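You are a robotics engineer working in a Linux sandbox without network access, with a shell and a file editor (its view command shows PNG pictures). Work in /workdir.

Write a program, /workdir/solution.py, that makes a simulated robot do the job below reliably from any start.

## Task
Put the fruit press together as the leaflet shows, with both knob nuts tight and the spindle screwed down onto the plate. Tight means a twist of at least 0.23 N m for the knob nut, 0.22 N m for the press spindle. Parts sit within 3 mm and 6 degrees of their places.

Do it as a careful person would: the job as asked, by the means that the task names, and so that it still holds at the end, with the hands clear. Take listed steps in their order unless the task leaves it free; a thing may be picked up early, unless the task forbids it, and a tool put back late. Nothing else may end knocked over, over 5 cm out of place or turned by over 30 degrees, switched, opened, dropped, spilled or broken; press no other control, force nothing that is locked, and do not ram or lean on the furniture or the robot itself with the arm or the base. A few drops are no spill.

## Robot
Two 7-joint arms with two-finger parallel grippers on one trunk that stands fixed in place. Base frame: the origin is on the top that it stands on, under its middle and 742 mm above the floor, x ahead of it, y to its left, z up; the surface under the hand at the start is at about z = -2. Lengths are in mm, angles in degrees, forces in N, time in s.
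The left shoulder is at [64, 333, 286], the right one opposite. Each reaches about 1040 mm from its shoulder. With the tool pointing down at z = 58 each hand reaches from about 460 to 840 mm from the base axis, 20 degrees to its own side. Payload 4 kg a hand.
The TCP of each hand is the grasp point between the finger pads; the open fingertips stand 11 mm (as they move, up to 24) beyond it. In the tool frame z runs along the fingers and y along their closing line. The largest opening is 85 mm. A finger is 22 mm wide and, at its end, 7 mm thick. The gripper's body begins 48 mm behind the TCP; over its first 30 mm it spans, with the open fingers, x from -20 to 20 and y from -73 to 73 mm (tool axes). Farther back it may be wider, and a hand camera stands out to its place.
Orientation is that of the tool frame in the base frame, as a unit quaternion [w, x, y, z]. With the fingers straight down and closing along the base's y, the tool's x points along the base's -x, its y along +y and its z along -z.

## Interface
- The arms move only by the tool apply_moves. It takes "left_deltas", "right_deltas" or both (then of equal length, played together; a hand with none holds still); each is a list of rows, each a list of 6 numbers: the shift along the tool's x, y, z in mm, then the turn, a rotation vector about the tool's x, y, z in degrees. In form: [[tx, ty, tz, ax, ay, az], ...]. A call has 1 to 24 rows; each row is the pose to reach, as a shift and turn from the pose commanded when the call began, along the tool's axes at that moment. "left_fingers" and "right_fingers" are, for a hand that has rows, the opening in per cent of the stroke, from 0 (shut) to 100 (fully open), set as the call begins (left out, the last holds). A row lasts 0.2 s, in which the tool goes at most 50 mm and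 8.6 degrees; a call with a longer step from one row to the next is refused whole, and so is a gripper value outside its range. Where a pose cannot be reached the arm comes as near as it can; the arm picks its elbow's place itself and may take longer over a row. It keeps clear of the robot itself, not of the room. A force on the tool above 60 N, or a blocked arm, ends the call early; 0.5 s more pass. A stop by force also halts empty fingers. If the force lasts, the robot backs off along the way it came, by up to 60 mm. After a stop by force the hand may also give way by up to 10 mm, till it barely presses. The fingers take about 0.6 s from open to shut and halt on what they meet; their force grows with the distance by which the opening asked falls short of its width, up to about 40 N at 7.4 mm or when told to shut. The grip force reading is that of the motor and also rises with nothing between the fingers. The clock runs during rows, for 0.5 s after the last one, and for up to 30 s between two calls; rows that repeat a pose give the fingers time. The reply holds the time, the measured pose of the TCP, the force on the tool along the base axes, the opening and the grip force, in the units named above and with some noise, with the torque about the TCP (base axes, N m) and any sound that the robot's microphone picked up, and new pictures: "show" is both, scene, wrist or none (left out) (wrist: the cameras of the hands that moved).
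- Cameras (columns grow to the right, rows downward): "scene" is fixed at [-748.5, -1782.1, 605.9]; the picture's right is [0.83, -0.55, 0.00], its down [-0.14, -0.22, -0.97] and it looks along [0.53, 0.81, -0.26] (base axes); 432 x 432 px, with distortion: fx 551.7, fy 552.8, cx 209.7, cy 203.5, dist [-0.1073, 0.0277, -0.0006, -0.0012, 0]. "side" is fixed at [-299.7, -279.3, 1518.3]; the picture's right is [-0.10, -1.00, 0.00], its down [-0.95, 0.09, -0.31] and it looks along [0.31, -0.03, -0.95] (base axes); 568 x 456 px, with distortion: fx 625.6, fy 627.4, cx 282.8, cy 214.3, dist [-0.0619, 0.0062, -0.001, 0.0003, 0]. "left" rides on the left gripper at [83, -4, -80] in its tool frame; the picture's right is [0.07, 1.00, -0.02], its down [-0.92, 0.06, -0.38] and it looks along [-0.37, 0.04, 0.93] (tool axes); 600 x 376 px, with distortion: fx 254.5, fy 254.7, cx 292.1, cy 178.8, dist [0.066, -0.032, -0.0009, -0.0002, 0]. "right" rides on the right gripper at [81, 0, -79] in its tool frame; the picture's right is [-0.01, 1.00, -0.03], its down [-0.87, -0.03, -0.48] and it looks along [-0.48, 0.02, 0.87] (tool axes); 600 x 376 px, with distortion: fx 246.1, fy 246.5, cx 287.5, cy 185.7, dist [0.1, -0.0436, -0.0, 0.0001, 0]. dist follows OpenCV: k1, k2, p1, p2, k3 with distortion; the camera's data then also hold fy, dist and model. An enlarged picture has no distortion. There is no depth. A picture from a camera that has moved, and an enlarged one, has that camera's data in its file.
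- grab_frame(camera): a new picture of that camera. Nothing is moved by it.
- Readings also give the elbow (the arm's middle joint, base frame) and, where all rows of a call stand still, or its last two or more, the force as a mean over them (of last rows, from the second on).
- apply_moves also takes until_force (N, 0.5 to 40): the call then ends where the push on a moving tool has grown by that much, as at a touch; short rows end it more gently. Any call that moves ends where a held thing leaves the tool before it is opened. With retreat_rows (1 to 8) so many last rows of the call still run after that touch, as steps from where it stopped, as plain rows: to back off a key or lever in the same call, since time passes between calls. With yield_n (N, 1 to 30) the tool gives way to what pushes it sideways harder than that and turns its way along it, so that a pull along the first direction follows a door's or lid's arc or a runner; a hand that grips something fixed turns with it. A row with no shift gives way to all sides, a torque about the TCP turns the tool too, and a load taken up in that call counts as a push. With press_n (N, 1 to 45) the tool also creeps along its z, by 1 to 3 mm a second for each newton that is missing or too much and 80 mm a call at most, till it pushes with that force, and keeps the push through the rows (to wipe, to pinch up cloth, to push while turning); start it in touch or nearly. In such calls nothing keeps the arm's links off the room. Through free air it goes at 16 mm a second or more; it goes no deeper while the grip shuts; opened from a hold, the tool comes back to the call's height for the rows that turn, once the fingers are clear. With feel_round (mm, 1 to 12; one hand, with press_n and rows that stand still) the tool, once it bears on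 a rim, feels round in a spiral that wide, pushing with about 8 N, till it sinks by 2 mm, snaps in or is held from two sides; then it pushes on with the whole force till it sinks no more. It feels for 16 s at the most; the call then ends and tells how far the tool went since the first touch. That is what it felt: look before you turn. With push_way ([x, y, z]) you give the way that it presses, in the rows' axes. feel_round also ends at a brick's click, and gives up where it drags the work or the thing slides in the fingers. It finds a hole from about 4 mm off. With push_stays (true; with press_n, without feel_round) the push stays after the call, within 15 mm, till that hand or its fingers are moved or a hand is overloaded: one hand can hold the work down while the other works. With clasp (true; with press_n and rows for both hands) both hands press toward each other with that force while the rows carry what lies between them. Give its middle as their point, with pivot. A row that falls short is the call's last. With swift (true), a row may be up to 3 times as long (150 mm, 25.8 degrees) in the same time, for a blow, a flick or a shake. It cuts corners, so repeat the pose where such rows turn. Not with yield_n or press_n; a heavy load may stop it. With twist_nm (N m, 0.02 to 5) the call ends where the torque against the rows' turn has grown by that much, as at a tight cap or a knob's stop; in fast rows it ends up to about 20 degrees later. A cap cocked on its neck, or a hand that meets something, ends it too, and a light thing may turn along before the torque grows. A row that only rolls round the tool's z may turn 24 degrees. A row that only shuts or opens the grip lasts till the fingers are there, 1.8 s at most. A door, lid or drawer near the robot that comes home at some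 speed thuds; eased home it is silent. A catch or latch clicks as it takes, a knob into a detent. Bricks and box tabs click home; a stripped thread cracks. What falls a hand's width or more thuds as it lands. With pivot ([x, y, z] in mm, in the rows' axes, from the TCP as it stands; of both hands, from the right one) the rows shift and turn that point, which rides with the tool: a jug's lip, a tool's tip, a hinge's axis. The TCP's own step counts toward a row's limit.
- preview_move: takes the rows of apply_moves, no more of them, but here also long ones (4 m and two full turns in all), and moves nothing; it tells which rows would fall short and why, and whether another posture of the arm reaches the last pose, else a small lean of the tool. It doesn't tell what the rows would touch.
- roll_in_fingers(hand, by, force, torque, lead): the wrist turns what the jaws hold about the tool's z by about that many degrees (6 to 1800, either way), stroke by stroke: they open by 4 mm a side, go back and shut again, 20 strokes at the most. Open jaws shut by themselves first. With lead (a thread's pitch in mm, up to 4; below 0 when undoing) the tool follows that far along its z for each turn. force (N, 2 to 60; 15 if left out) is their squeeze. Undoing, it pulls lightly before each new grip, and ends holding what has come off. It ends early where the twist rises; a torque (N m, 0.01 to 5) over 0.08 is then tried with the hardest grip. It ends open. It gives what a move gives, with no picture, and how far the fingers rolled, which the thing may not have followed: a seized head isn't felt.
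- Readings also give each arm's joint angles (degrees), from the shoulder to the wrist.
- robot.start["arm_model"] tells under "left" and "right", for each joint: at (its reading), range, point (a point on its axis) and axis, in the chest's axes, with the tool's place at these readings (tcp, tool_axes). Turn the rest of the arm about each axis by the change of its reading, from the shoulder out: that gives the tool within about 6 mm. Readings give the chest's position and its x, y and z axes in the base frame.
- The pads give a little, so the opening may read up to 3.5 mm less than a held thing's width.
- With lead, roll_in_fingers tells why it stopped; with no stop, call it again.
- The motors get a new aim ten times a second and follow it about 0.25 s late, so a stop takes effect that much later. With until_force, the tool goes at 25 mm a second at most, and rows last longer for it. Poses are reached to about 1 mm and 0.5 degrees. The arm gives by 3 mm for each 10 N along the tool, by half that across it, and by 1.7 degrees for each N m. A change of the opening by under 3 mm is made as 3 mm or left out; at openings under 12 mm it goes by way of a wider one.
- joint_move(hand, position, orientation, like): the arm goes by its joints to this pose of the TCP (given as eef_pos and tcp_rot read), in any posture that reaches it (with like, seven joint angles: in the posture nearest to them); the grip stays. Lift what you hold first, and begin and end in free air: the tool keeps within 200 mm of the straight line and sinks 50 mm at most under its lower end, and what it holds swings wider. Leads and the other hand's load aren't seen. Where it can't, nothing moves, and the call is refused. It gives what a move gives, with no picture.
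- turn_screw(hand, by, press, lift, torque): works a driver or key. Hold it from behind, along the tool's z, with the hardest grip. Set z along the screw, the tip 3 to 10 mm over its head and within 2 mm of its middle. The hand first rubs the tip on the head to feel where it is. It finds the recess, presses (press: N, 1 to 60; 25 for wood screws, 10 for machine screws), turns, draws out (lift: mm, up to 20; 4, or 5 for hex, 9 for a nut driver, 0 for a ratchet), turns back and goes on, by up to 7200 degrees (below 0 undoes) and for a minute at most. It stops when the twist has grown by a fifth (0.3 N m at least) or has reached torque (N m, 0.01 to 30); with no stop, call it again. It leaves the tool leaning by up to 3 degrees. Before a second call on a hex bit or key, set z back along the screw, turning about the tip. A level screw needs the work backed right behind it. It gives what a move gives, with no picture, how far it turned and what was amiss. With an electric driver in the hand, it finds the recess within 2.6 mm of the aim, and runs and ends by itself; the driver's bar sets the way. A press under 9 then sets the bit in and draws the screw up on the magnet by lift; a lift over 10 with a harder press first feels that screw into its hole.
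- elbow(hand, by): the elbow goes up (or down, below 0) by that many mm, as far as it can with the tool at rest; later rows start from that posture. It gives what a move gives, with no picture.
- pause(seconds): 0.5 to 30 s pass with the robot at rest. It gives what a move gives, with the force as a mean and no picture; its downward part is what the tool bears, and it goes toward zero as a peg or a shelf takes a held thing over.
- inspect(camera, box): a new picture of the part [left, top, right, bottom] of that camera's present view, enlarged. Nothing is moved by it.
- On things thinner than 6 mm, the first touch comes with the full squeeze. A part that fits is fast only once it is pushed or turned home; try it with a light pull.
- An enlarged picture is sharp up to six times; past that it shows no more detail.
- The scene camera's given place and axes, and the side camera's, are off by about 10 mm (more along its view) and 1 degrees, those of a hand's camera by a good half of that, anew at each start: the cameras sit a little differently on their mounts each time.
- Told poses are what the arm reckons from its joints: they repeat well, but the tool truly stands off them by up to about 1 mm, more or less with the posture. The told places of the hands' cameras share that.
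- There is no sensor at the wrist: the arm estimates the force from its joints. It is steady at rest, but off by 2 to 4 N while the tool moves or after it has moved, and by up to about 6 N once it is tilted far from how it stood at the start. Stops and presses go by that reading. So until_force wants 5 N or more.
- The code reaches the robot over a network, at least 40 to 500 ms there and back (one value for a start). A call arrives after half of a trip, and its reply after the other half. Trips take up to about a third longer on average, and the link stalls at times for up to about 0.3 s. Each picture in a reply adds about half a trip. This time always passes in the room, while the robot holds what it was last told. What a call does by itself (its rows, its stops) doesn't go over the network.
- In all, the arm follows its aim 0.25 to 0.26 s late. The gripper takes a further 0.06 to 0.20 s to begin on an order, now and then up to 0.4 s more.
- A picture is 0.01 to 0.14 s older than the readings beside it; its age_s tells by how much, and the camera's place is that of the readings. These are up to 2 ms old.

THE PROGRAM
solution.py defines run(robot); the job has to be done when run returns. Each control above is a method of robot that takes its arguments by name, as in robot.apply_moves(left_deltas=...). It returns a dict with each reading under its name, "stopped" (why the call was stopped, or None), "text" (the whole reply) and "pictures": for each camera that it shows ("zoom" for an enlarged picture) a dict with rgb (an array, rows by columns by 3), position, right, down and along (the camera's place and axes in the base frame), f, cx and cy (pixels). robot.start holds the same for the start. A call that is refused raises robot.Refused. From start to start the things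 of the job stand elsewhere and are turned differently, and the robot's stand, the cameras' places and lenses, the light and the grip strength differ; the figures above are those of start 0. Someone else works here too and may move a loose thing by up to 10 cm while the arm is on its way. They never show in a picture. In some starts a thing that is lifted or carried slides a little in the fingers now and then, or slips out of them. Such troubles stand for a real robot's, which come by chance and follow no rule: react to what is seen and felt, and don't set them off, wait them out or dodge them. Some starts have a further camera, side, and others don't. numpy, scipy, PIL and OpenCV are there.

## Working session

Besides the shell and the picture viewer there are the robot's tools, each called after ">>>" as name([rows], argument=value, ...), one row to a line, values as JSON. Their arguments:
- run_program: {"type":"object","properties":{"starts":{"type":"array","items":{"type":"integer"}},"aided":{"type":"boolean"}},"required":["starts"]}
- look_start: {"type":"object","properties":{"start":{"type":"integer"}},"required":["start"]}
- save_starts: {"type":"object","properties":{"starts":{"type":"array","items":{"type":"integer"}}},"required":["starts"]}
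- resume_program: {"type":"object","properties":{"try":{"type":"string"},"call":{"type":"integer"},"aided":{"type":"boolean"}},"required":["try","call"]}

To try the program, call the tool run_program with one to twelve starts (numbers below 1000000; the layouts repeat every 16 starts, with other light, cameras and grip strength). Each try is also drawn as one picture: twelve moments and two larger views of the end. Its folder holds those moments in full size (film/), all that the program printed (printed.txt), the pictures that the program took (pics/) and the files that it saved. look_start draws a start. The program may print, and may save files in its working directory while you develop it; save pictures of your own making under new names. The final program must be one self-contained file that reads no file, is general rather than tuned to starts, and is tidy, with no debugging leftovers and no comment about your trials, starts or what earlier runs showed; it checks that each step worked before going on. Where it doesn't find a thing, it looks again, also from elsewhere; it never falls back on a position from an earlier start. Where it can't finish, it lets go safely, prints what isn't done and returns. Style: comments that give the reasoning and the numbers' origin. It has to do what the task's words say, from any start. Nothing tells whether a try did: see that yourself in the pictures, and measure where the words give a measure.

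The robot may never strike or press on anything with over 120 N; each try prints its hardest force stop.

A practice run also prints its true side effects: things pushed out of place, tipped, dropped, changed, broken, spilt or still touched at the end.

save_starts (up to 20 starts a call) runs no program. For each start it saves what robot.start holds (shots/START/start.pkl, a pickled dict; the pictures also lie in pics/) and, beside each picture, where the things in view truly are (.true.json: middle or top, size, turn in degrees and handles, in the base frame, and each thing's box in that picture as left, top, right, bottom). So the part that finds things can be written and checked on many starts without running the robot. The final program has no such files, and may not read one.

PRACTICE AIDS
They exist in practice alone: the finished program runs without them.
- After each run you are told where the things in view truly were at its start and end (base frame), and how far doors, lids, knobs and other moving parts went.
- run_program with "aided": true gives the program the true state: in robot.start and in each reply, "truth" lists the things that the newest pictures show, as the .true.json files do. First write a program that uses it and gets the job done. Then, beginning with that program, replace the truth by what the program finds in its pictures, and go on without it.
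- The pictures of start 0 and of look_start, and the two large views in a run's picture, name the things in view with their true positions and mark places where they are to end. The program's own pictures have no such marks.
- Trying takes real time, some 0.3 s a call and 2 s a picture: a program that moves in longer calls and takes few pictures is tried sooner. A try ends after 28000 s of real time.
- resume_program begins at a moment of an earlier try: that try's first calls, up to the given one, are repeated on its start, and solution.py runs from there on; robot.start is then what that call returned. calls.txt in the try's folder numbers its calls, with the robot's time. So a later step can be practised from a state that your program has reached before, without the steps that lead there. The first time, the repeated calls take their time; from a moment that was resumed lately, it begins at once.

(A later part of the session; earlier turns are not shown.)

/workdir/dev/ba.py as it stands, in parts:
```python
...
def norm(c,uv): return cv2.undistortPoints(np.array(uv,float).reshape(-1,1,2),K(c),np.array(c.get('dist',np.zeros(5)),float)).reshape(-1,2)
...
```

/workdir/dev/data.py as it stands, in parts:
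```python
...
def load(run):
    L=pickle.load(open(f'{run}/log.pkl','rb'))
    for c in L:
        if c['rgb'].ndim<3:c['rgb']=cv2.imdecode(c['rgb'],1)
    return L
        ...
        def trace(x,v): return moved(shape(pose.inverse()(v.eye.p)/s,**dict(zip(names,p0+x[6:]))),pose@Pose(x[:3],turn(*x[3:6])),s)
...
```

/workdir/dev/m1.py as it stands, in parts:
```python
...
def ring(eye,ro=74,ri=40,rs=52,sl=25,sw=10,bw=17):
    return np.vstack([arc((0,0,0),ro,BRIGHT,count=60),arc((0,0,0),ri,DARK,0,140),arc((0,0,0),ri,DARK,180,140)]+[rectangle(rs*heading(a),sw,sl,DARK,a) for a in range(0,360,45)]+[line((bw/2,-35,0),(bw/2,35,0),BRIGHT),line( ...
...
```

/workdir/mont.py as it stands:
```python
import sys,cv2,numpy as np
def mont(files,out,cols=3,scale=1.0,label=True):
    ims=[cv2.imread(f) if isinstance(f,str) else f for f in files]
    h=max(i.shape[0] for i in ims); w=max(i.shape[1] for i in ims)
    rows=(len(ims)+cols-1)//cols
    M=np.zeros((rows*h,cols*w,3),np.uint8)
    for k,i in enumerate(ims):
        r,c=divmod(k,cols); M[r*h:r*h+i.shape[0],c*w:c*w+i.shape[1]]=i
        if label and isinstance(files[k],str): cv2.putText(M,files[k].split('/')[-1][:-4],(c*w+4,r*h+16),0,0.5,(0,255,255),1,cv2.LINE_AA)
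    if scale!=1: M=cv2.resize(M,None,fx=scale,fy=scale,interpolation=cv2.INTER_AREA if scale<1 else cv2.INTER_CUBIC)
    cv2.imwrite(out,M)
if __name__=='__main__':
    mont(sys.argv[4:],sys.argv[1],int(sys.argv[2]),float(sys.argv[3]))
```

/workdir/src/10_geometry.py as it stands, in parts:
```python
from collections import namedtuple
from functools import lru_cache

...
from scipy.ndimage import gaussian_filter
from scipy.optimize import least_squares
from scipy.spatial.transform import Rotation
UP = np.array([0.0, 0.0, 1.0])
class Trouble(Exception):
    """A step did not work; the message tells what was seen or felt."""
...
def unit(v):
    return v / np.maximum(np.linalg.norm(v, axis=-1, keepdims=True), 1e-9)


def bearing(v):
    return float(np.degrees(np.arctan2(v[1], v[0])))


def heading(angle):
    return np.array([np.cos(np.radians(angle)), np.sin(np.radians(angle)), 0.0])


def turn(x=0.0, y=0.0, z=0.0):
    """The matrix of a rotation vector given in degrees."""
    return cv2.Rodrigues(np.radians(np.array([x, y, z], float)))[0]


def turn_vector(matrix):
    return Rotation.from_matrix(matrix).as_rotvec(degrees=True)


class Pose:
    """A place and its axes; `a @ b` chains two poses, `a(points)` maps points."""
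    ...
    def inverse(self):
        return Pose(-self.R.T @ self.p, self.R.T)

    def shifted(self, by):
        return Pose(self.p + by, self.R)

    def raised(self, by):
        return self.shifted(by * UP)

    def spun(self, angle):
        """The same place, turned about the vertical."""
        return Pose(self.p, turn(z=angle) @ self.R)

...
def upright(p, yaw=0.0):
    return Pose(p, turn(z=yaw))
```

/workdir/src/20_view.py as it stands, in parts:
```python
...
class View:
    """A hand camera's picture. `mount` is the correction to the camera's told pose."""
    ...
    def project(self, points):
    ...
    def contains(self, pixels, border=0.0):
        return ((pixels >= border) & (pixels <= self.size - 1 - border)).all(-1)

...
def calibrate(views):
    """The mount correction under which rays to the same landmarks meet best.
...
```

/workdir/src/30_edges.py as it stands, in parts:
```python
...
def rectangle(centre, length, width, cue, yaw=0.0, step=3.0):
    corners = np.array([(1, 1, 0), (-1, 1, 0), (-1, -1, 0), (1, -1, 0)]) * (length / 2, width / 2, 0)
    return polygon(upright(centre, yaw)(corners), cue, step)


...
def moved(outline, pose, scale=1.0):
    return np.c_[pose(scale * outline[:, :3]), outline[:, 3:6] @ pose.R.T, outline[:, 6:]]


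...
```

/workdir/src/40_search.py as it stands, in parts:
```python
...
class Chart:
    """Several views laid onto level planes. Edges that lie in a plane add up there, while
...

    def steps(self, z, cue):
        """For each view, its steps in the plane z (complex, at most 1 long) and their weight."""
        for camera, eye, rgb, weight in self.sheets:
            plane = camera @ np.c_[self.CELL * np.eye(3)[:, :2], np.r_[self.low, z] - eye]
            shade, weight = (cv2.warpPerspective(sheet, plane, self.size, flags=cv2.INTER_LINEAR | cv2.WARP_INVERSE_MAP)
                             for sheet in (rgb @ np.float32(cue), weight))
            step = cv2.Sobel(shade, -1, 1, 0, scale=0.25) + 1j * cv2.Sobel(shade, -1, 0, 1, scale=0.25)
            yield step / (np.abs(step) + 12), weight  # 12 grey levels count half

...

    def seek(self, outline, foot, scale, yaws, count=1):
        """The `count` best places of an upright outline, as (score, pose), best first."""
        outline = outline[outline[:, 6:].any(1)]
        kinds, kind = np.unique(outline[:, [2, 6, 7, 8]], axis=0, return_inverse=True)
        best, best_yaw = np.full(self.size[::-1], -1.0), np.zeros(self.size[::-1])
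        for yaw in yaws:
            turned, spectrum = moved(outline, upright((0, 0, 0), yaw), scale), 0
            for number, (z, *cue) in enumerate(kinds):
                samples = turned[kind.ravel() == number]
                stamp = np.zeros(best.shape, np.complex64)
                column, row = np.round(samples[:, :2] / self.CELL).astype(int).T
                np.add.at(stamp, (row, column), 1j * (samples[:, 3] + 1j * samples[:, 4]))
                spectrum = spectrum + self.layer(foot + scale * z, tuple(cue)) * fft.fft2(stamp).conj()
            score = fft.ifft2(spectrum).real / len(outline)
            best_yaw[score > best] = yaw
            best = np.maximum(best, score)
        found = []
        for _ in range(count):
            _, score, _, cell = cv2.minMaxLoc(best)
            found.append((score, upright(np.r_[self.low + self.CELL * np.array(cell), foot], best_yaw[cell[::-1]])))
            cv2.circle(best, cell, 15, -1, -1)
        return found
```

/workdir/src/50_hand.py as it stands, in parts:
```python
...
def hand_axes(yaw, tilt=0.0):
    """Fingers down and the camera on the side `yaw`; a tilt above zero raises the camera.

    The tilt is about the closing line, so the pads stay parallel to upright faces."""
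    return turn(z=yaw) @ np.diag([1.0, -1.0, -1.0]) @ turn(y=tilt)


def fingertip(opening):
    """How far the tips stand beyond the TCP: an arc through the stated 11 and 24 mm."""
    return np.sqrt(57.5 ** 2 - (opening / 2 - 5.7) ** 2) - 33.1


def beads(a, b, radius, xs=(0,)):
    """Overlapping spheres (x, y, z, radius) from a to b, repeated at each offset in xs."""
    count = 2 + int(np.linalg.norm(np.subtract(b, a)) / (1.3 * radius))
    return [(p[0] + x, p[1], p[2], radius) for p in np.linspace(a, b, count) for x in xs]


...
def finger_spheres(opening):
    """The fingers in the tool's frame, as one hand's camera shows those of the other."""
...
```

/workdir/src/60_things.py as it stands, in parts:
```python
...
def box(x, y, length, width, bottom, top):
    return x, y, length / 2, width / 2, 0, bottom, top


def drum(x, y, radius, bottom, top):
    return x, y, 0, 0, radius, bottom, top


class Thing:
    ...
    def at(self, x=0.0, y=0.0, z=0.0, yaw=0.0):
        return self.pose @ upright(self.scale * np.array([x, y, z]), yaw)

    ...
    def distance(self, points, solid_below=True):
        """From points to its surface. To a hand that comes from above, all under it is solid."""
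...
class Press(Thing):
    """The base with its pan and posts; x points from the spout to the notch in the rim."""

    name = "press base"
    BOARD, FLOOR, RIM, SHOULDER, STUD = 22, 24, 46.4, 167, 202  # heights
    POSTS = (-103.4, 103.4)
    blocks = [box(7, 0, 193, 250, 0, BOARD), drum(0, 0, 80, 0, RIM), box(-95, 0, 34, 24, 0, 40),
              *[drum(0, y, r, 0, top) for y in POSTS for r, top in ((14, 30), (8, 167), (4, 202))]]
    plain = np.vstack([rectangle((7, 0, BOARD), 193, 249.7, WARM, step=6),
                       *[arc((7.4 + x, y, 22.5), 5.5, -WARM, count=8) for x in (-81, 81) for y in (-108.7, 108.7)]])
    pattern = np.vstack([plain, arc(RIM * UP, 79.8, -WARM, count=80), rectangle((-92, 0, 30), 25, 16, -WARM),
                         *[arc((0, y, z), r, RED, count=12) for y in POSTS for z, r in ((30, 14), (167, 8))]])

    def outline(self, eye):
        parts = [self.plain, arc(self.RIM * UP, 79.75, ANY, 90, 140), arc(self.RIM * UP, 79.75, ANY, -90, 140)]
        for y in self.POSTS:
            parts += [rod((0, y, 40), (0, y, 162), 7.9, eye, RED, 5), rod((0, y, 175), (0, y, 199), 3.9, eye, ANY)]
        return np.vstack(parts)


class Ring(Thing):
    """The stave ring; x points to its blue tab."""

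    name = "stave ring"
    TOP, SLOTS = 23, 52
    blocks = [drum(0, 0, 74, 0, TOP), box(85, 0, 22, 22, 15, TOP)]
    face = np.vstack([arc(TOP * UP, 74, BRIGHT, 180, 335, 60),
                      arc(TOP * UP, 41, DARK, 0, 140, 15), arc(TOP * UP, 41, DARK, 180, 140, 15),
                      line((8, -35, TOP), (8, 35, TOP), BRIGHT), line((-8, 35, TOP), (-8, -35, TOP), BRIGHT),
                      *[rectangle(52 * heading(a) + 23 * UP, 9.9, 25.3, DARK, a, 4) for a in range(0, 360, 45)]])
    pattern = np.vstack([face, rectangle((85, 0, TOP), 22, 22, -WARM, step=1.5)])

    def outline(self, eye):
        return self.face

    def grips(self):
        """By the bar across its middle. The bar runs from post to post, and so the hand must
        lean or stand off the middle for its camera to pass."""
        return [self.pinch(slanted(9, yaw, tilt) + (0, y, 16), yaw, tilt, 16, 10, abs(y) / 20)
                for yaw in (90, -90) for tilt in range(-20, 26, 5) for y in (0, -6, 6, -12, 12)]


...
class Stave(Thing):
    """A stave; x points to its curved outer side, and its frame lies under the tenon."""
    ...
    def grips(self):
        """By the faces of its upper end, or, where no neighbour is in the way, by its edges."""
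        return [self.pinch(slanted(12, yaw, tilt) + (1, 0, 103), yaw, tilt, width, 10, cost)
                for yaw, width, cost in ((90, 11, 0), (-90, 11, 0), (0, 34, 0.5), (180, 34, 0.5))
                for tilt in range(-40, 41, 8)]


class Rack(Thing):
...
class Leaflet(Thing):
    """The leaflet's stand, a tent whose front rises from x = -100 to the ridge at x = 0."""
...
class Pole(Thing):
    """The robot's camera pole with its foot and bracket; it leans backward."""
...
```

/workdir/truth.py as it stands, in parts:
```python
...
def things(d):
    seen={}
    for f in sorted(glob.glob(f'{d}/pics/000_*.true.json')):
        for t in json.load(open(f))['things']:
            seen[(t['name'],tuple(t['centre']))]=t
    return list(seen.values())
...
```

```bash
cd /workdir && python3 - <<'E'
s=open('src/40_search.py').read()
s=s.replace('''    def seek(self, outline, foot, scale, yaws, count=1):
        """The `count` best places of an upright outline, as (score, pose), best first."""''','''    def seek(self, outline, foot, scale, yaws, count=1, where=None):
        """The `count` best places of an upright outline, as (score, pose), best first.

        `where` tells for an array of points whether it may stand there."""''')
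s=s.replace('''        found = []
        for _ in range(count):
            _, score, _, cell = cv2.minMaxLoc(best)
            found.append((score, upright(np.r_[self.low + self.CELL * np.array(cell), foot], best_yaw[cell[::-1]])))
''','''        found, points = [], self.points(foot)
        if where:
            best[~where(points)] = -1
        for _ in range(count):
            _, score, _, cell = cv2.minMaxLoc(best)
            found.append((score, upright(points[cell[::-1]], best_yaw[cell[::-1]])))
''')
s=s.replace('''    def steps(self''','''    def points(self, z):
        columns, rows = np.meshgrid(*map(np.arange, self.size))
        return np.dstack([columns, rows, 0 * rows]) * self.CELL + np.r_[self.low, z]

    def steps(self''')
open('src/40_search.py','w').write(s)
s=open('src/60_things.py').read()
a=s.index('    BOARD, FLOOR, RIM');b=s.index('class Ring')
s=s[:a]+'''    BOARD, FLOOR, RIM, SHOULDER, STUD = 20.7, 23, 45.1, 166, 201  # heights
    POSTS = (-103.4, 103.4)
    blocks = [box(7, 0, 193, 250, 0, BOARD), drum(0, 0, 80, 0, FLOOR), box(-95, 0, 34, 24, 0, 40),
              *[drum(0, y, r, 0, top) for y in POSTS for r, top in ((14, 29), (8, 166), (4, 201))]]
    board = np.vstack([rectangle((7, 0, BOARD), 193, 249.7, WARM, step=6),
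                       *[arc((7.4 + x, y, 21.2), 5.5, -WARM, count=8) for x in (-81, 81) for y in (-108.7, 108.7)]])
    pattern = np.vstack([board, arc(RIM * UP, 79.8, -WARM, count=80), rectangle((-92, 0, 29), 25, 16, -WARM),
                         *[arc((0, y, z), r, RED, count=12) for y in POSTS for z, r in ((29, 14), (166, 8))]])

    def outline(self, eye):
        parts = [self.board, arc(self.RIM * UP, 79.75, ANY, 90, 140), arc(self.RIM * UP, 79.75, ANY, -90, 140)]
        for y in self.POSTS:
            parts += [rod((0, y, 40), (0, y, 161), 7.9, eye, RED, 5), rod((0, y, 174), (0, y, 198), 3.9, eye, ANY)]
        return np.vstack(parts)


'''+s[b:]
open('src/60_things.py','w').write(s)
E
cat > src/70_arm.py <<'E'
# ------------------------------------------------------------------------------ the arms

class Arm:
    """One arm, always used with its elbow up, in the plane of shoulder and wrist."""

    UPPER, FORE, HAND = 420.8, 314.3, 309.5  # between the joints' points in arm_model

    def __init__(self, robot, name):
        self.robot, self.name, self.side = robot, name, 1 if name == "left" else -1
        self.foot = np.array(robot.start["arm_model"][name]["point"][0]) * (1, 1, 0)
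        self.shoulder = self.foot + 286 * UP
        self.mount, self.parked = Pose(), False
        self.load = self.hold = None  # what it carries, and where that sits in the tool's frame
        self.read(robot.start)
        self.aim = self.pose  # rows count from the pose last commanded
        self.first = View(robot.start["pictures"][name], self.mount, self.pose)

    def read(self, reply):
        w, x, y, z = reply[self.name + "_tcp_rot"]
        self.pose = Pose(reply[self.name + "_eef_pos"], Rotation.from_quat([x, y, z, w]).as_matrix())
        self.opening = reply[self.name + "_opening"]
        self.angles = np.array(reply[self.name + "_joint angles"])
        self.force, self.torque = np.array(reply[self.name + "_ft_force"]), np.array(reply[self.name + "_torque"])
        if self.load:
            self.load.pose = self.pose @ self.hold

    # Kinematics. The right arm is the left one's mirror image.

    def joints(self, pose):
        """The joint angles for a pose, or None where the arm is too short."""
        wrist = pose.p - self.HAND * pose.R[:, 2] - self.shoulder
        bend = (wrist @ wrist - self.UPPER ** 2 - self.FORE ** 2) / (2 * self.UPPER * self.FORE)
        if abs(bend) > 1:
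            return None
        bend = np.arccos(bend)
        lift = np.arctan2(np.hypot(wrist[0], wrist[1]), wrist[2]) - np.arctan2(
            self.FORE * np.sin(bend), self.UPPER + self.FORE * np.cos(bend))
        rest = (turn(z=bearing(wrist)) @ turn(y=np.degrees(lift + bend))).T @ pose.R
        angles = np.degrees([-np.arctan2(wrist[1], wrist[0]), lift, 0, bend, np.arctan2(rest[1, 2], rest[0, 2]),
                             np.arccos(np.clip(rest[2, 2], -1, 1)), np.arctan2(-rest[2, 1], rest[2, 0])])
        angles[::2] *= self.side
        return angles

    def links(self, angles):
        """The elbow, the wrist and the tool's pose for angles that `joints` has given."""
        swing, _, roll, spin = angles[::2] * self.side
        upper = turn(z=-swing) @ turn(y=angles[1])
        fore = upper @ turn(y=angles[3])
        tool = fore @ turn(z=roll) @ turn(y=angles[5]) @ turn(z=spin + 180)
        elbow = self.shoulder + self.UPPER * upper[:, 2]
        wrist = elbow + self.FORE * fore[:, 2]
        return elbow, wrist, Pose(wrist + self.HAND * tool[:, 2], tool)

    def strain(self, pose):
        """Grows toward the joints' ends and toward a straight elbow or wrist; infinite there."""
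        q = self.joints(pose)
        if q is None:
            return np.inf
        room = np.array([150 - abs(q[0]), q[3] - 14, 144 - q[3], 115 - abs(q[4]), q[5] - 8, 115 - q[5], 170 - abs(q[6])])
        return np.inf if room.min() <= 0 else (12 / (room + 3)).sum()

    def spheres(self, pose, opening):
        """Hand and forearm at a pose, as centres and radii."""
        elbow, wrist, _ = self.links(self.joints(pose))
        hand, forearm = np.vstack([finger_spheres(round(opening)), PALM]), np.array(beads(wrist, elbow, 50))
        return np.vstack([pose(hand[:, :3]), forearm[:, :3]]), np.r_[hand[:, 3], forearm[:, 3]]

    # Moves

    def rows(self, poses):
        """Poses as rows from the aim; their turns run on smoothly past half a turn."""
        rows, last = [], np.zeros(3)
        for pose in poses:
            step = self.aim.inverse() @ pose
            vector = turn_vector(step.R)
            last = min((vector + whole * unit(vector) for whole in (0, -360, 360)), key=lambda v: np.linalg.norm(v - last))
            rows.append(np.r_[step.p, last].tolist())
        return rows

    def way(self, goal, step=45.0, start=None):
        """A straight way in steps that keep under the rows' limits."""
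        start = start or self.aim
        change = start.inverse() @ goal
        vector = turn_vector(change.R)
        rolls = np.abs(np.r_[change.p, vector[:2]]).max() < 1e-6
        count = 1 + int(max(np.linalg.norm(change.p) / step, np.linalg.norm(vector) / (23 if rolls else 8)))
        return [start @ Pose(change.p * share, turn(*vector * share)) for share in np.arange(1, count + 1) / count]

    def follow(self, poses, opening=None, **options):
        """Plays poses as rows. Returns why the robot stopped early, or None."""
        if opening is not None:
            options[self.name + "_fingers"] = float(np.clip(100 * opening / STROKE, 0, 100))
        for first in range(0, len(poses), 24):
            part = poses[first:first + 24]
            reply = self.robot.apply_moves(**{self.name + "_deltas": self.rows(part)}, **options)
            self.read(reply)
            self.aim = self.pose if reply["stopped"] or "press_n" in options else part[-1]
            if reply["stopped"]:
                return reply["stopped"]
        return None

    def go(self, goal, step=45.0, **options):
        """A straight move through free air."""
        stopped = self.follow(self.way(goal, step) + [goal], **options)
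        if not stopped and np.linalg.norm(self.pose.p - goal.p) > 2.5:
            self.aim = self.pose  # a stop or a press has left the robot's aim off its pose
            stopped = self.follow(self.way(goal, step) + [goal], **options)
        if stopped or np.linalg.norm(self.pose.p - goal.p) > 4:
            self.aim = self.pose
            raise Trouble(f"the {self.name} hand did not arrive ({stopped or 'out of reach'})")

    def trim(self, goal):
        """Takes out what friction in the joints has left of the way to a goal."""
        for _ in range(3):
            miss = self.pose.inverse() @ goal
            if np.linalg.norm(miss.p) + 2 * np.linalg.norm(turn_vector(miss.R)) < 0.45:
                break
            self.aim = self.pose
            self.follow(self.way(goal) + [goal])
        self.aim = self.pose

    def set_fingers(self, opening):
        self.follow([self.aim] * 4, opening)

    def swing(self, goal):
        """Moves joint by joint, which unlike rows doesn't let the elbow drift aside."""
        x, y, z, w = Rotation.from_matrix(goal.R).as_quat()
        reply = self.robot.joint_move(hand=self.name, position=goal.p.tolist(), orientation=[w, x, y, z],
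                                      like=self.joints(goal).tolist())
        self.read(reply)
        self.aim = self.pose if reply["stopped"] else goal
        if reply["stopped"]:
            raise Trouble(f"the {self.name} arm was stopped ({reply['stopped']})")

    def station(self, azimuth, spin=0.0, reach=312.0, z=400.0, tilt=0.0):
        """A lookout high over the table. At 312 mm the upper arm stands upright."""
        return Pose(self.foot + reach * heading(azimuth) + z * UP, hand_axes(azimuth + spin, tilt))

    def park(self):
        """Stands up like a candle, which leaves the whole table to the other arm."""
        if not self.parked:
            self.swing(self.links(np.array([0, 0, 0, 20.0, 0, 30, 0]))[2])
            self.parked = True

    def unpark(self):
        if self.parked:
            self.swing(self.station(0))
            self.parked = False

    # Pictures

    def look(self):
        return View(self.robot.grab_frame(camera=self.name)["pictures"][self.name], self.mount, self.pose)

    def zoom(self, points, margin):
        """An enlarged picture of points and `margin` mm around them."""
        around = np.vstack([points + margin * heading(a) for a in range(0, 360, 45)])
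        as_first = self.first.told @ self.mount.inverse() @ self.first.told.inverse() @ self.first.tool
        pixels = self.first.project((as_first @ self.pose.inverse())(around))
        low = np.clip(pixels.min(0), 0, self.first.size - 50)
        high = np.clip(pixels.max(0), low + 50, self.first.size)
        reply = self.robot.inspect(camera=self.name, box=np.r_[low, high].tolist())
        return View(reply["pictures"]["zoom"], self.mount, self.pose)


def look_from(stations):
    """Moves arms together, each to its pose in `stations`, and returns a view from each."""
    ways = {arm: arm.way(pose) for arm, pose in stations.items()}
    count = max(map(len, ways.values())) + 2  # the picture may be older than the readings
    rows = {arm.name + "_deltas": arm.rows(way + way[-1:] * (count - len(way))) for arm, way in ways.items()}
    reply = next(iter(stations)).robot.apply_moves(show="wrist", **rows)
    for arm, pose in stations.items():
        arm.read(reply)
        arm.aim = arm.pose if reply["stopped"] else pose
    return {arm: View(reply["pictures"][arm.name], arm.mount, arm.pose) for arm in stations}


E
cat > src/80_bench.py <<'E'
# ------------------------------------------------------------------------------ the bench

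class Bench:
    """What stands where, how to see it, and how to get a hand there."""

    def __init__(self, robot):
        self.robot = robot
        self.arms = [Arm(robot, "left"), Arm(robot, "right")]
        self.things = [Pole(Pose())]
        self.table, self.scale = 0.0, 1.0

    # Finding things

    def sweep(self, azimuths, spins, nod=True):
        """Views all round from one lookout for each arm. Nodding gives them other slants."""
        turning = {arm: -arm.side if arm.angles[6] > 0 else arm.side for arm in azimuths}
        for arm, azimuth in azimuths.items():
            arm.swing(arm.station(azimuth, spins[0] * turning[arm]))
        shots = []
        for spin in spins:
            for shape in ((), (380, 400, -20), (240, 370, 25), ()) if nod and spin == 0 else ((),):
                shots.append(look_from({arm: arm.station(azimuth, spin * turning[arm], *shape)
                                        for arm, azimuth in azimuths.items()}))
        return shots

    def survey(self):
        """Looks over the table, calibrates both cameras and finds the scale and the press."""
        left, right = self.arms
        look_from({arm: arm.aim.raised(max(0, 330 - arm.pose.p[2])) for arm in self.arms})
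        spins = (140, 70, 0, -70, -140)
        shots = self.sweep({right: 0, left: -55}, spins) + self.sweep({left: 0, right: 55}, spins)
        for arm in self.arms:
            arm.mount, _ = calibrate([shot[arm] for shot in shots])
            for shot in shots:
                shot[arm].eye = shot[arm].told @ arm.mount
        views = [view for shot in shots for view in shot.values()]
        press = Press(Chart(views, (0, -650), (750, 650)).seek(Press.pattern, -4, 0.96, range(0, 360, 3))[0][1], 0.96)
        # The arm next to the press does most of the work, and the kit lies all round it.
        self.arms.sort(key=lambda arm: np.linalg.norm(press.pose.p - arm.foot))
        main, helper = self.arms
        helper.swing(helper.station(0, -helper.side * helper.angles[6]))
        helper.park()
        views += [shot[main] for shot in self.sweep({main: 55 * main.side}, (100, 0, -100), nod=False)]
        self.chart = Chart(views, (-160, -950), (900, 950))
        self.gauge(views)
        self.press = self.find(Press)

    def gauge(self, views):
        """The table's height and the kit's scale, from the white ring, which shows best."""
        disc = np.vstack([arc(0 * UP, 74, BRIGHT, count=80), arc(0 * UP, 41, DARK, count=50)])
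        _, top, scale = max(((*self.chart.seek(disc, z, scale, [0])[0], scale) for z in np.arange(9.0, 36, 4)
                             for scale in np.arange(0.88, 1.09, 0.025)), key=lambda found: found[0])
        _, pose = self.chart.seek(Ring.pattern, top.p[2] - Ring.TOP * scale, scale, range(0, 360, 6))[0]
        near = sorted((view for view in views if view.contains(view.project(pose.p), 20)),
                      key=lambda view: np.linalg.norm(view.eye.p - pose.p))[:14]
        x, _ = settle(lambda x, view: moved(Ring.face, pose @ upright(x[:3], x[3]), scale + x[4]),
                      near, (3, 3, 3, 3, 0.02), 8, 0.6)
        self.table, self.scale = pose.p[2] + x[2], scale + x[4]

    def find(self, kind, where=None, lift=0.0):
        """Adds the best match of a kind in the survey that stands clear of all found so far."""
        def free(points):
            allowed = where(points) if where else True
            for thing in self.things:
                allowed = allowed & (np.linalg.norm((points - thing.pose.p)[..., :2], axis=-1) > (0 if lift else 28))
            return allowed
        yaws = np.arange(0, 360 / kind.symmetry, 3) if kind.symmetry else [0]
        _, pose = self.chart.seek(kind.pattern, self.table + lift * self.scale, self.scale, yaws, 1, free)[0]
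        self.things.append(kind(pose, self.scale))
        return self.things[-1]

    def find_leaflet(self):
        """It stands behind the press and faces it, and it has a size of its own."""
        def behind(points):
            p = self.press.pose.inverse()(points)
            return (np.abs(p[..., 0] - 300) < 110) & (np.abs(p[..., 1]) < 250)
        yaws = self.press.pose.yaw + np.arange(-24, 25, 2)
        _, pose, size = max(((*self.chart.seek(Leaflet.pattern, self.table, size, yaws, 1, behind)[0], size)
                             for size in (0.94, 0.98, 1.02)), key=lambda found: found[0])
        self.things.append(Leaflet(pose, size))

    def visible(self, arm, view, thing):
        """The samples of a thing's outline that neither the fingers nor other things hide."""
        eye = view.eye.p
        outline = moved(thing.outline(thing.pose.inverse()(eye) / thing.scale), thing.pose, thing.scale)
        sight, spheres = outline[:, :3] - eye, finger_spheres(round(arm.opening))
        centres = view.tool(spheres[:, :3]) - eye
        share = np.clip(sight @ centres.T / (sight ** 2).sum(1, keepdims=True), 0, 1)
        shown = (np.linalg.norm(share[..., None] * sight[:, None] - centres, axis=-1) > spheres[:, 3]).all(1)
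        along = outline[:, None, :3] - unit(sight)[:, None] * np.arange(4, 170, 4)[:, None]
        for other in self.things:
            if other is not thing and other.distance(thing.pose.p) < 200:
                hit = (other.distance(along, solid_below=False) < -0.5) & (along[..., 2] < eye[2])
                shown &= ~hit.any(1)
        return outline[shown & view.contains(view.project(outline[:, :3]), 4)]

    def measure(self, arm, thing, spread, reach, frame=None, view=None):
        """Fits a thing's outline to a close picture, with leeway `spread` (mm and degrees)
        along and about the axes of `frame`. Returns its pose and the share of it that is seen."""
        frame = frame or thing.pose
        view = view or arm.zoom(thing.pose(thing.rims()), reach + 3)
        outline = self.visible(arm, view, thing)
        if len(outline) < 15:
            return thing.pose, 0.0

        def change(x):
            return frame @ Pose(x[:3], turn(*x[3:])) @ frame.inverse()
        x, (support,) = settle(lambda x, _: moved(outline, change(x)), [view], spread, reach)
        return change(x) @ thing.pose, float(np.nan_to_num(support).mean())

    def confirm(self, arm, thing, reach=3.0, view=None):
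        """Updates a standing thing's pose from a close picture; False if it isn't there."""
        spread = (reach / 2, reach / 2, 0.5, 0, 0, reach / 2 if thing.symmetry else 0)
        pose, seen = self.measure(arm, thing, spread, reach, view=view)
        if seen > 0.4:
            thing.pose = pose
        return seen > 0.4

    def confirm_hold(self, arm):
        """Updates where the load sits in the fingers, which leave it free only in their own plane."""
        pads = arm.pose @ Pose((0, 0, fingertip(arm.opening) - 10))
        pose, seen = self.measure(arm, arm.load, (1.5, 1, 1, 0.3, 1.5, 0.5), 4, pads)
        if seen < 0.35:
            raise Trouble(f"the {arm.load.name} isn't seen in the fingers")
        arm.hold, arm.load.pose = arm.pose.inverse() @ pose, pose

    # Keeping clear

    def obstacles(self, arm, *without):
        robot = [(Column if other is arm else ParkedArm)(Pose(other.foot)) for other in self.arms]
        return [thing for thing in self.things if thing is not arm.load and thing not in without] + robot

    def gaps(self, arm, pose, opening, obstacles):
        """How far hand, forearm and load would be from each obstacle, and last from the table."""
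        centres, radii = arm.spheres(pose, opening)
        if arm.load:
            rims = (pose @ arm.hold)(arm.load.rims())
            centres, radii = np.vstack([centres, rims]), np.r_[radii, np.zeros(len(rims))]
        low = centres[:, 2] - radii
        gaps = []
        for thing in obstacles:
            near = (low < thing.pose.p[2] + thing.height + 40) & (
                np.linalg.norm((centres - thing.pose.p)[:, :2], axis=1) < radii + thing.radius + 40)
            gaps.append((thing.distance(centres[near]) - radii[near]).min() if near.any() else 40)
        return np.minimum(gaps + [low.min() - self.table], 40)

    def effort(self, arm, pose, opening, rise, obstacles):
        """How awkward it is to come down on a pose from `rise` above; infinite if impossible."""
        strain = max(arm.strain(pose), arm.strain(pose.raised(rise)))
        if strain == np.inf:
            return strain
        gaps = self.gaps(arm, pose, opening, obstacles)
        return np.inf if gaps.min() < 1 else strain + (20 / gaps[:-1] - 0.5).sum()

    def travel(self, arm, goal, opening=None):
        """Up, across and down to a goal in free air, on the lowest way that stays clear."""
        for other in self.arms:
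            if other is not arm and not other.parked:
                self.travel(other, other.station(0))
                other.park()
        arm.unpark()
        obstacles = self.obstacles(arm)

        def lifted(pose, height, pull):
            """The pose at that height, drawn toward the lookout circle till the arm can hold it."""
            home = arm.station(bearing(pose.p - arm.foot), z=pose.p[2]).p - pose.p
            for share in np.linspace(pull, 1, 20):
                higher = pose.shifted(share * home).raised(max(0, height - pose.p[2]))
                if arm.strain(higher) < max(2.5, arm.strain(pose) + 0.1):
                    break
            return higher

        def room(poses):
            if any(arm.joints(pose) is None for pose in poses):
                return -np.inf
            return min(self.gaps(arm, pose, arm.opening, obstacles).min() for pose in poses)

        # 170 mm passes over the crate, the funnel and whatever else isn't charted.
        hang = arm.pose.p[2] - arm.load.pose.p[2] if arm.load else 24
        enough, best = min(30, room([arm.aim, goal]) - 1), None
        for pull, extra in product((0, 0.5, 1), range(0, 181, 45)):
            first, last = (lifted(pose, self.table + 170 + hang + extra, pull) for pose in (arm.aim, goal))
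            if room([first, last]) == -np.inf:
                continue
            a, b = arm.joints(first), arm.joints(last)
            across = [arm.links(q)[2] for q in np.linspace(a, b, 2 + int(np.abs((b - a) * (3, 3, 3, 3, 1, 1, 1)).max() / 9))]
            gap = room(arm.way(first, 25) + across + arm.way(goal, 25, last))
            if best is None or gap > best[0] + 2:
                best = gap, first, last
            if gap >= enough:
                break
        if best is None or best[0] < min(0, enough):
            raise Trouble(f"the {arm.name} hand has no clear way")
        _, first, last = best
        if np.linalg.norm(first.p - arm.aim.p) > 1:
            arm.go(first)
        arm.swing(last)
        arm.go(goal, opening=opening)


E
cat > src/90_job.py <<'E'
# ------------------------------------------------------------------------------ the job

Plan = namedtuple("Plan", "cost arm grip goal")


class Job(Bench):
    HOVER = 70  # from this far above a grip the camera sees the thing between the open fingers

    def plans(self, thing, goals, gate, ghosts=()):
        """All ways to take a thing and set it at one of the goals, best first."""
        plans = []
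        for arm in self.arms:
            obstacles, known = self.obstacles(arm, thing), {}
            for grip in thing.grips():
                take = self.effort(arm, thing.pose @ grip.pose, grip.opening, self.HOVER, obstacles)
                for goal in goals if take < np.inf else ():
                    pose = goal @ grip.pose
                    key = tuple(np.round(np.r_[pose.p, 100 * pose.R[:, 0]]))
                    if key not in known:
                        known[key] = self.effort(arm, pose, grip.opening, gate + 25, obstacles + list(ghosts))
                    spin = abs(arm.joints(pose)[6] - arm.joints(thing.pose @ grip.pose)[6]) if known[key] < np.inf else 0
                    plans.append(Plan(take + known[key] + grip.cost + spin / 300 + 3 * self.arms.index(arm), arm, grip, goal))
        return sorted((plan for plan in plans if plan.cost < np.inf), key=lambda plan: plan.cost)

    def take(self, thing, plan):
        _, arm, grip, _ = plan
        self.travel(arm, (thing.pose @ grip.pose).raised(self.HOVER), STROKE)
        if not self.confirm(arm, thing, 8):
            raise Trouble(f"the {thing.name} isn't where it was seen")
        arm.go((thing.pose @ grip.pose).raised(45))
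        if not self.confirm(arm, thing):
            raise Trouble(f"the {thing.name} isn't where it was seen")
        pose = thing.pose @ grip.pose
        arm.go(pose.raised(32), 4, opening=grip.opening)
        arm.go(pose, 8)
        arm.trim(pose)
        arm.set_fingers(0)
        if abs(arm.opening + 1.5 - grip.width) > 3.5:
            raise Trouble(f"the fingers shut to {arm.opening} mm on the {thing.name}")
        arm.load, arm.hold = thing, arm.pose.inverse() @ thing.pose
        arm.go(arm.aim.raised(thing.rise + 20), 10)
        self.confirm_hold(arm)

    def put(self, plan, support, gate):
        """Lowers the load into its place in `support`; it meets it `gate` above that place."""
        _, arm, grip, goal = plan
        thing, seat = arm.load, support.pose.inverse() @ goal

        def above(height):
            return (support.pose @ seat).raised(height) @ arm.hold.inverse()
        self.travel(arm, above(gate + 25))
        self.confirm(arm, support)
        self.confirm_hold(arm)
        arm.go(above(gate + 4), 6)
        arm.trim(above(gate + 4))
        self.confirm(arm, support)
        self.confirm_hold(arm)
        arm.trim(above(gate + 4))
        arm.follow(arm.way(above(-3), 3), until_force=12)
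        print(thing.name, 'rests', (support.pose @ seat).inverse()(thing.pose.p).round(1), arm.force)
        arm.load = None
        arm.set_fingers(grip.opening)
        arm.go(arm.pose.raised(50), 12)
        arm.go(arm.pose.raised(20), opening=STROKE)
        self.confirm(arm, thing)

    def fit(self, thing, support, goal, gate):
        goals = [goal.spun(a) for a in range(0, 360, 360 // thing.symmetry if thing.symmetry else 20)]
        plan = self.plans(thing, goals, gate * self.scale)[0]
        self.take(thing, plan)
        self.put(plan, support, gate * self.scale)

    def lay_out(self):
        self.survey()
        self.ring, self.beam, self.plate, self.hoop, self.rack, self.block = map(self.find, (Ring, Beam, Plate, Hoop, Rack, Block))
        self.staves = [Stave(self.rack.at(*seat), self.scale) for seat in Rack.SEATS]
        self.things += self.staves
        self.nuts = [self.find(Nut), self.find(Nut)]
        self.spindle = self.find(Spindle, lambda points: self.block.distance(points) < -32 * self.scale, 6)
        self.find_leaflet()

    def set_ring(self):
        self.fit(self.ring, self.press, self.press.at(z=Press.FLOOR), Press.RIM - Press.FLOOR)

    def set_staves(self, count=8):
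        def slot(angle):
            return self.ring.at(*Ring.SLOTS * heading(angle)[:2], Ring.TOP - Stave.TENON, angle)
        angles = range(0, 360, 45)
        if not hasattr(self, 'empty'):
            self.empty, self.loose = list(angles), list(self.staves)
        for _ in range(count):
            table = [[(self.plans(stave, [slot(a)], 18, [Stave(slot(b), self.scale) for b in angles if b != a]) or [Plan(1000, None, None, None)])[0]
                      for stave in self.loose] for a in self.empty]
            _, chosen = linear_sum_assignment([[plan.cost for plan in row] for row in table])
            row = 0 if self.empty[0] == 0 else min(range(len(chosen)), key=lambda i: table[i][chosen[i]].cost)
            stave, plan = self.loose[chosen[row]], table[row][chosen[row]]
            print('slot', self.empty[row], 'stave', self.staves.index(stave))
            self.take(stave, plan)
            self.put(plan, self.ring, Stave.TENON * self.scale)
            self.loose.remove(stave)
            del self.empty[row]


def run(robot):
    job = Job(robot)
    job.lay_out()
    job.set_ring()
    job.set_staves(3)
E
sed -i 's/^from functools import lru_cache/from functools import lru_cache\nfrom itertools import product/; s/import least_squares/import least_squares, linear_sum_assignment/' src/10_geometry.py
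cat > dev/tail.py <<'E'
# ---- dev harness
import pickle,time,os,traceback
np.set_printoptions(suppress=True,precision=2,linewidth=200)
_LOG=open('log.txt','w');_N=[0];_CL=[0,0]
def log(*a):print(f'[{_CL[1]} {_CL[0]:.0f}s]',*a,file=_LOG,flush=True)
_print=print
def print(*a,**k):
    if 'file' in k:return _print(*a,**k)
    log('P',*a);_print(*a,**k)
class _Robot:
    def __init__(s,r):s.r=r;s.start=r.start;s.Refused=r.Refused
    def __getstate__(s):return {}
    def __setstate__(s,d):pass
    def __getattr__(s,n):
        if n.startswith('__'):raise AttributeError(n)
        def f(**k):
            try:r=getattr(s.r,n)(**k)
            except s.Refused as e:log('  REFUSED',n,e);raise
            _CL[0]=r.get('clock',_CL[0]);_CL[1]+=1
            if r.get('truth'):_TR[:]=r['truth']
            h=k.get('hand') or ('left' if 'left_deltas' in k else 'right')
            if n not in('inspect','grab_frame','preview_move'):
                rows=k.get(h+'_deltas');o={a:(round(b,1) if isinstance(b,float) else b) for a,b in k.items() if a not in('left_deltas','right_deltas','hand','position','orientation','like')}
                t=[l for l in r['text'].split('\n') if l and not l.startswith(('left_','right_','chest','clock'))]
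                log('   ',n[:5],h[0],(len(rows),np.round(rows[-1],1).tolist()) if rows else '',o or '','->',r[h+'_eef_pos'],'F',r[h+'_ft_force'],'Tz',r[h+'_torque'][2],'op',r[h+'_opening'],'q3',r[h+'_joint angles'][2],'q7',r[h+'_joint angles'][6],r['stopped'] or '',t or '')
            return r
        return f
_TR=[];_LAST={}
_settle=settle
def settle(trace,views,*a,**k):
    x,sup=_settle(trace,views,*a,**k);_LAST.update(x=x,sup=sup[0],o=trace(x,views[0]),v=views[0]);return x,sup
_measure=Bench.measure
def _m(self,arm,thing,spread,reach,frame=None,view=None,**k):
    _LAST.clear();p0=thing.pose;pose,seen=_measure(self,arm,thing,spread,reach,frame,view,**k);_N[0]+=1
    if _LAST:
        v=_LAST['v'];im=v.rgb[:,:,::-1].copy()
        for p,u in zip(v.project(_LAST['o'][:,:3]),_LAST['sup']):
            if abs(p).max()<5000:cv2.circle(im,tuple(np.round(p*16).astype(int).tolist()),16,(0,255,0) if u>0 else (0,0,255),-1,cv2.LINE_AA,4)
        cv2.putText(im,f'{_N[0]} {seen:.2f}',(5,22),0,0.7,(0,255,255),2);cv2.imwrite(f'f{_N[0]:03d}.jpg',im)
        rgb=v.rgb;v.rgb=cv2.imencode('.jpg',rgb[:,:,::-1],[1,97,cv2.IMWRITE_JPEG_SAMPLING_FACTOR,cv2.IMWRITE_JPEG_SAMPLING_FACTOR_444])[1]
        with open('fits.pkl','ab') as f:_dump(dict(n=_N[0],view=v,things=self.things,thing=thing,opening=arm.opening,spread=spread,reach=reach,frame=frame,held=arm.load is thing,pose=pose,seen=seen,truth=list(_TR)),f)
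        v.rgb=rgb
    log('  fit',_N[0],thing.name,'HELD' if arm.load is thing else '',f'{seen:.2f}',len(_LAST.get('o',[])),'x',_LAST.get('x'),'at',pose.p,f'yaw {pose.yaw:.1f} lean {pose.lean:.1f}')
    return pose,seen
Bench.measure=_m
class _P(pickle.Pickler):
    def persistent_id(s,o):
        if isinstance(o,type) and globals().get(o.__name__) is o and o.__module__==Pose.__module__:return o.__name__
        if isinstance(o,_Robot):return '_R'
        if isinstance(o,Chart):return '_NONE'
class _U(pickle.Unpickler):
    def persistent_load(s,n):return globals()[n]
_NONE=None
def _dump(o,f):_P(f).dump(o)
def checkpoint(job,name):
    log('CHECKPOINT',name,_CL[1])
    with open(f'ck_{name}.pkl','wb') as f:_dump(job,f)
def restore(path):
    job=_U(open(path,'rb')).load()
    for a in job.arms:a.read(_R.start)
    return job
_take=Job.take
def _t(self,thing,plan,*a,**k):
    g=plan.grip.pose;log('TAKE',thing.name,thing.pose.p,plan.arm.name,f'cost {plan.cost:.1f} grip',g.p,f'yaw {g.yaw:.0f} tilt {np.degrees(np.arcsin(g.R[2,0])):.0f}');return _take(self,thing,plan,*a,**k)
Job.take=_t
_run=run
def run(robot):
    global _R
    _R=_Robot(robot);t=time.time()
    try:(globals().get('main') or _run)(_R)
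    except Exception:log(traceback.format_exc());_print(traceback.format_exc()[-600:])
    log('real',round(time.time()-t),'cpu',round(time.process_time()))
E
cat > mk.sh <<'E'
#!/bin/bash
# mk.sh [experiment.py] : dev build ; mk.sh final : clean build
cd /workdir
if [ "$1" = final ]; then cat src/*.py > solution.py; else cat src/*.py dev/tail.py $1 > solution.py; fi
python3 -m py_compile solution.py
E
chmod +x mk.sh
cat > dev/x.py <<'E'
def main(robot):
    job=Job(robot);job.lay_out();print(job.table,job.scale);checkpoint(job,'laid')
    job.set_ring();checkpoint(job,'ring')
    job.set_staves(2);checkpoint(job,'s2')
E
./mk.sh dev/x.py
```

```text
(no output)
```

>>> run_program(starts=[8], aided=true)

```text
start 8: the program ran to its end; ended at 134 s after 39 calls; force stops 0; side effects: none; picture: runs/012_start8/film.png
truly, at the start (base frame, mm): stave ring middle [322.0, 58.0, 3.0], turned -86.0 degrees; stave middle [230.0, -349.0, 51.0], turned 84.0 degrees; stave middle [225.0, -395.0, 51.0], turned 84.0 degrees; stave middle [221.0, -441.0, 51.0], turned 80.0 degrees; stave middle [216.0, -487.0, 51.0], turned 84.0 degrees; stave middle [288.0, -355.0, 51.0], turned -96.0 degrees; stave middle [283.0, -401.0, 51.0], turned -96.0 degrees; stave middle [278.0, -447.0, 51.0], turned -96.0 degrees; stave middle [274.0, -493.0, 51.0], turned -96.0 degrees; iron hoop middle [414.0, -638.0, 3.0], turned -47.0 degrees; pressing plate middle [336.0, 247.0, 40.0], turned -30.0 degrees; cross beam middle [108.0, 28.0, 7.0], turned -80.0 degrees; knob nut middle [214.0, 224.0, 1.0], turned -53.0 degrees; knob nut middle [301.0, 355.0, 1.0], turned -95.0 degrees; press spindle middle [409.0, -445.0, 42.0], turned 148.0 degrees; leaflet middle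 [613.0, -226.0, 126.0], turned -97.0 degrees
truly, at the end (base frame, mm): stave ring middle [323.0, 59.0, 3.0], turned -87.0 degrees; stave middle [230.0, -349.0, 51.0], turned 84.0 degrees; stave middle [225.0, -395.0, 51.0], turned 84.0 degrees; stave middle [221.0, -441.0, 51.0], turned 80.0 degrees; stave middle [216.0, -487.0, 51.0], turned 84.0 degrees; stave middle [288.0, -355.0, 51.0], turned -96.0 degrees; stave middle [283.0, -401.0, 51.0], turned -96.0 degrees; stave middle [278.0, -447.0, 51.0], turned -96.0 degrees; stave middle [274.0, -493.0, 51.0], turned -96.0 degrees; iron hoop middle [414.0, -638.0, 3.0], turned -47.0 degrees; pressing plate middle [336.0, 247.0, 40.0], turned -30.0 degrees; cross beam middle [108.0, 28.0, 7.0], turned -80.0 degrees; knob nut middle [214.0, 224.0, 1.0], turned -53.0 degrees; knob nut middle [301.0, 355.0, 1.0], turned -95.0 degrees; press spindle middle [409.0, -445.0, 42.0], turned 148.0 degrees; leaflet middle [613.0, -226.0, 126.0], turned -97.0 degrees
-8.068438671376693 0.9220057964160486
                                                                                                                                                       ~~~~~^^^^^^^^^^^^^^^^^^^^^^^^
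  File "solution.py", line 1092, in take
    arm.go(arm.aim.raised(thing.rise + 20), 10)
    ~~~~~~^^^^^^^^^^^^^^^^^^^^^^^^^^^^^^^^^^^^^
  File "solution.py", line 784, in go
    raise Trouble(f"the {self.name} hand did not arrive ({stopped or 'out of reach'})")
<run_path>.Trouble: the right hand did not arrive (stopped in row 6 (right hand): the held thing left the tool; the commanded pose is now the measured one)
```

```bash
cd /workdir && tail -n +24 runs/012_start8/log.txt | cut -c1-260 | head -30; python3 mont.py v/a.png 3 1 runs/012_start8/f0*.jpg runs/012_start8/film/11*
```

```text
[24 72s]     joint r   -> [238.7, -586.2, 400.0] F [1.2, 3.0, -0.7] Tz 0.06 op 85.3 q3 18.2 q7 -99.7  
[25 73s]     apply r (3, [0.0, 0.0, 0.0, 0.0, 0.0, 0.0]) {'show': 'wrist'} -> [239.1, -585.9, 400.0] F [1.4, 3.2, -0.5] Tz 0.04 op 85.3 q3 18.1 q7 -99.8  ["right joints allow a turn about the tool's z of: [70.0, -270.0]"]
[26 76s]     apply r (7, [0.0, 0.0, 0.0, -0.0, -0.0, -100.0]) {'show': 'wrist'} -> [239.1, -585.7, 399.7] F [0.7, 1.2, -0.5] Tz 0.08 op 85.3 q3 19.7 q7 -0.1  ["right joints allow a turn about the tool's z of: [170.0, -170.0]"]
[27 79s]     apply r (7, [0.0, 0.0, 0.0, -0.0, -0.0, -100.0]) {'show': 'wrist'} -> [238.7, -585.7, 400.0] F [-1.1, 0.2, -0.9] Tz 0.08 op 85.3 q3 21.4 q7 99.9  ["right joints allow a turn about the tool's z of: [270.0, -70.0]"]
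[27 79s] P -8.068438671376693 0.9220057964160486
[27 79s] CHECKPOINT laid 27
[27 79s] TAKE stave ring [312.    58.    -8.07] right cost 7.4 grip [-0.   12.47 30.77] yaw -90 tilt 5
[28 120s]     joint r   -> [311.4, 70.5, 186.0] F [-0.5, 0.2, -2.6] Tz 0.18 op 85.3 q3 1.4 q7 -146.9  
[29 122s]     apply r (4, [-8.1, 0.0, 92.9, 0.0, 0.0, 0.0]) {'right_fingers': 100.0} -> [311.4, 70.7, 92.6] F [-1.3, 0.8, 1.5] Tz 0.24 op 85.3 q3 2.1 q7 -147.2  ["right joints allow a turn about the tool's z of: [80.0, -360.0]"]
[30 122s]   fit 1 stave ring  1.00 264 x [-0.21  0.49  2.39  0.    0.    0.02] at [311.76  58.48  -5.67] yaw 3.0 lean 0.0
[31 123s]     apply r (2, [-2.5, 0.2, 22.5, 0.0, 0.0, -0.0])  -> [311.4, 70.8, 70.0] F [-1.3, 1.9, 0.2] Tz 0.18 op 85.3 q3 2.3 q7 -147.2  ["right joints allow a turn about the tool's z of: [80.0, -360.0]"]
[32 123s]   fit 2 stave ring  1.00 264 x [ 0.18 -0.27  0.27  0.    0.    0.  ] at [311.96  58.22  -5.4 ] yaw 3.0 lean 0.0
[33 125s]     apply r (5, [-0.8, -0.2, 12.7, 0.0, 0.0, -0.0]) {'right_fingers': 29.1} -> [311.5, 71.2, 57.1] F [0.8, 2.8, 0.7] Tz 0.18 op 25.2 q3 2.4 q7 -147.2  ["right joints allow a turn about the tool's z of: [80.0, -360.0]"]
[34 127s]     apply r (5, [-2.8, 0.0, 31.9, 0.0, 0.0, 0.0])  -> [311.7, 70.0, 25.3] F [-2.2, 3.2, 0.6] Tz 0.32 op 25.2 q3 1.5 q7 -148.1  ["right joints allow a turn about the tool's z of: [80.0, -360.0]"]
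[35 128s]     apply r (2, [-0.7, 0.4, -0.1, 0.1, -0.0, 0.1])  -> [310.8, 70.9, 25.6] F [-2.1, 3.4, 0.7] Tz 0.23 op 25.2 q3 1.5 q7 -148.2  ["right joints allow a turn about the tool's z of: [80.0, -360.0]"]
[36 129s]     apply r (2, [0.2, -0.5, 0.3, 0.1, -0.0, 0.1])  -> [310.8, 70.8, 25.6] F [-2.1, 3.2, 0.7] Tz 0.2 op 25.2 q3 1.5 q7 -148.2  ["right joints allow a turn about the tool's z of: [80.0, -360.0]"]
[37 130s]     apply r (2, [0.1, -0.5, 0.2, 0.1, -0.0, 0.1])  -> [311.8, 70.9, 24.7] F [-1.1, 1.4, -1.0] Tz 0.25 op 25.2 q3 2.0 q7 -148.7  ["right joints allow a turn about the tool's z of: [80.0, -360.0]"]
[38 132s]     apply r (4, [0.0, 0.0, 0.0, 0.0, 0.0, 0.0]) {'right_fingers': 0.0} -> [311.9, 71.0, 24.9] F [-1.9, 2.1, 0.3] Tz 0.12 op 14.8 q3 2.1 q7 -149.0  ["right joints allow a turn about the tool's z of: [80.0, -360.0]"]
[39 134s]     apply r (6, [3.9, -0.5, -44.8, 0.0, 0.0, 0.0])  -> [311.8, 71.4, 70.2] F [1.3, 1.4, -1.2] Tz 0.11 op 0.0 q3 2.4 q7 -148.4 stopped in row 6 (right hand): the held thing left the tool; the commanded pose is now the measured one ["right joints allow
[39 134s] Traceback (most recent call last):
  File "solution.py", line 1229, in run
    try:(globals().get('main') or _run)(_R)
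        ~~~~~~~~~~~~~~~~~~~~~~~~~~~~~~~^^^^
  File "solution.py", line 1234, in main
    job.set_ring();checkpoint(job,'ring')
    ~~~~~~~~~~~~^^
  File "solution.py", line 1134, in set_ring
    self.fit(self.ring, self.press, self.press.at(z=Press.FLOOR), Press.RIM - Press.FLOOR)
    ~~~~~~~~^^^^^^^^^^^^^^^^^^^^^^^^^^^^^^^^^^^^^^^^^^^^^^^^^^^^^^^^^^^^^^^^^^^^^^^^^^^^^^
  File "solution.py", line 1121, in fit
```

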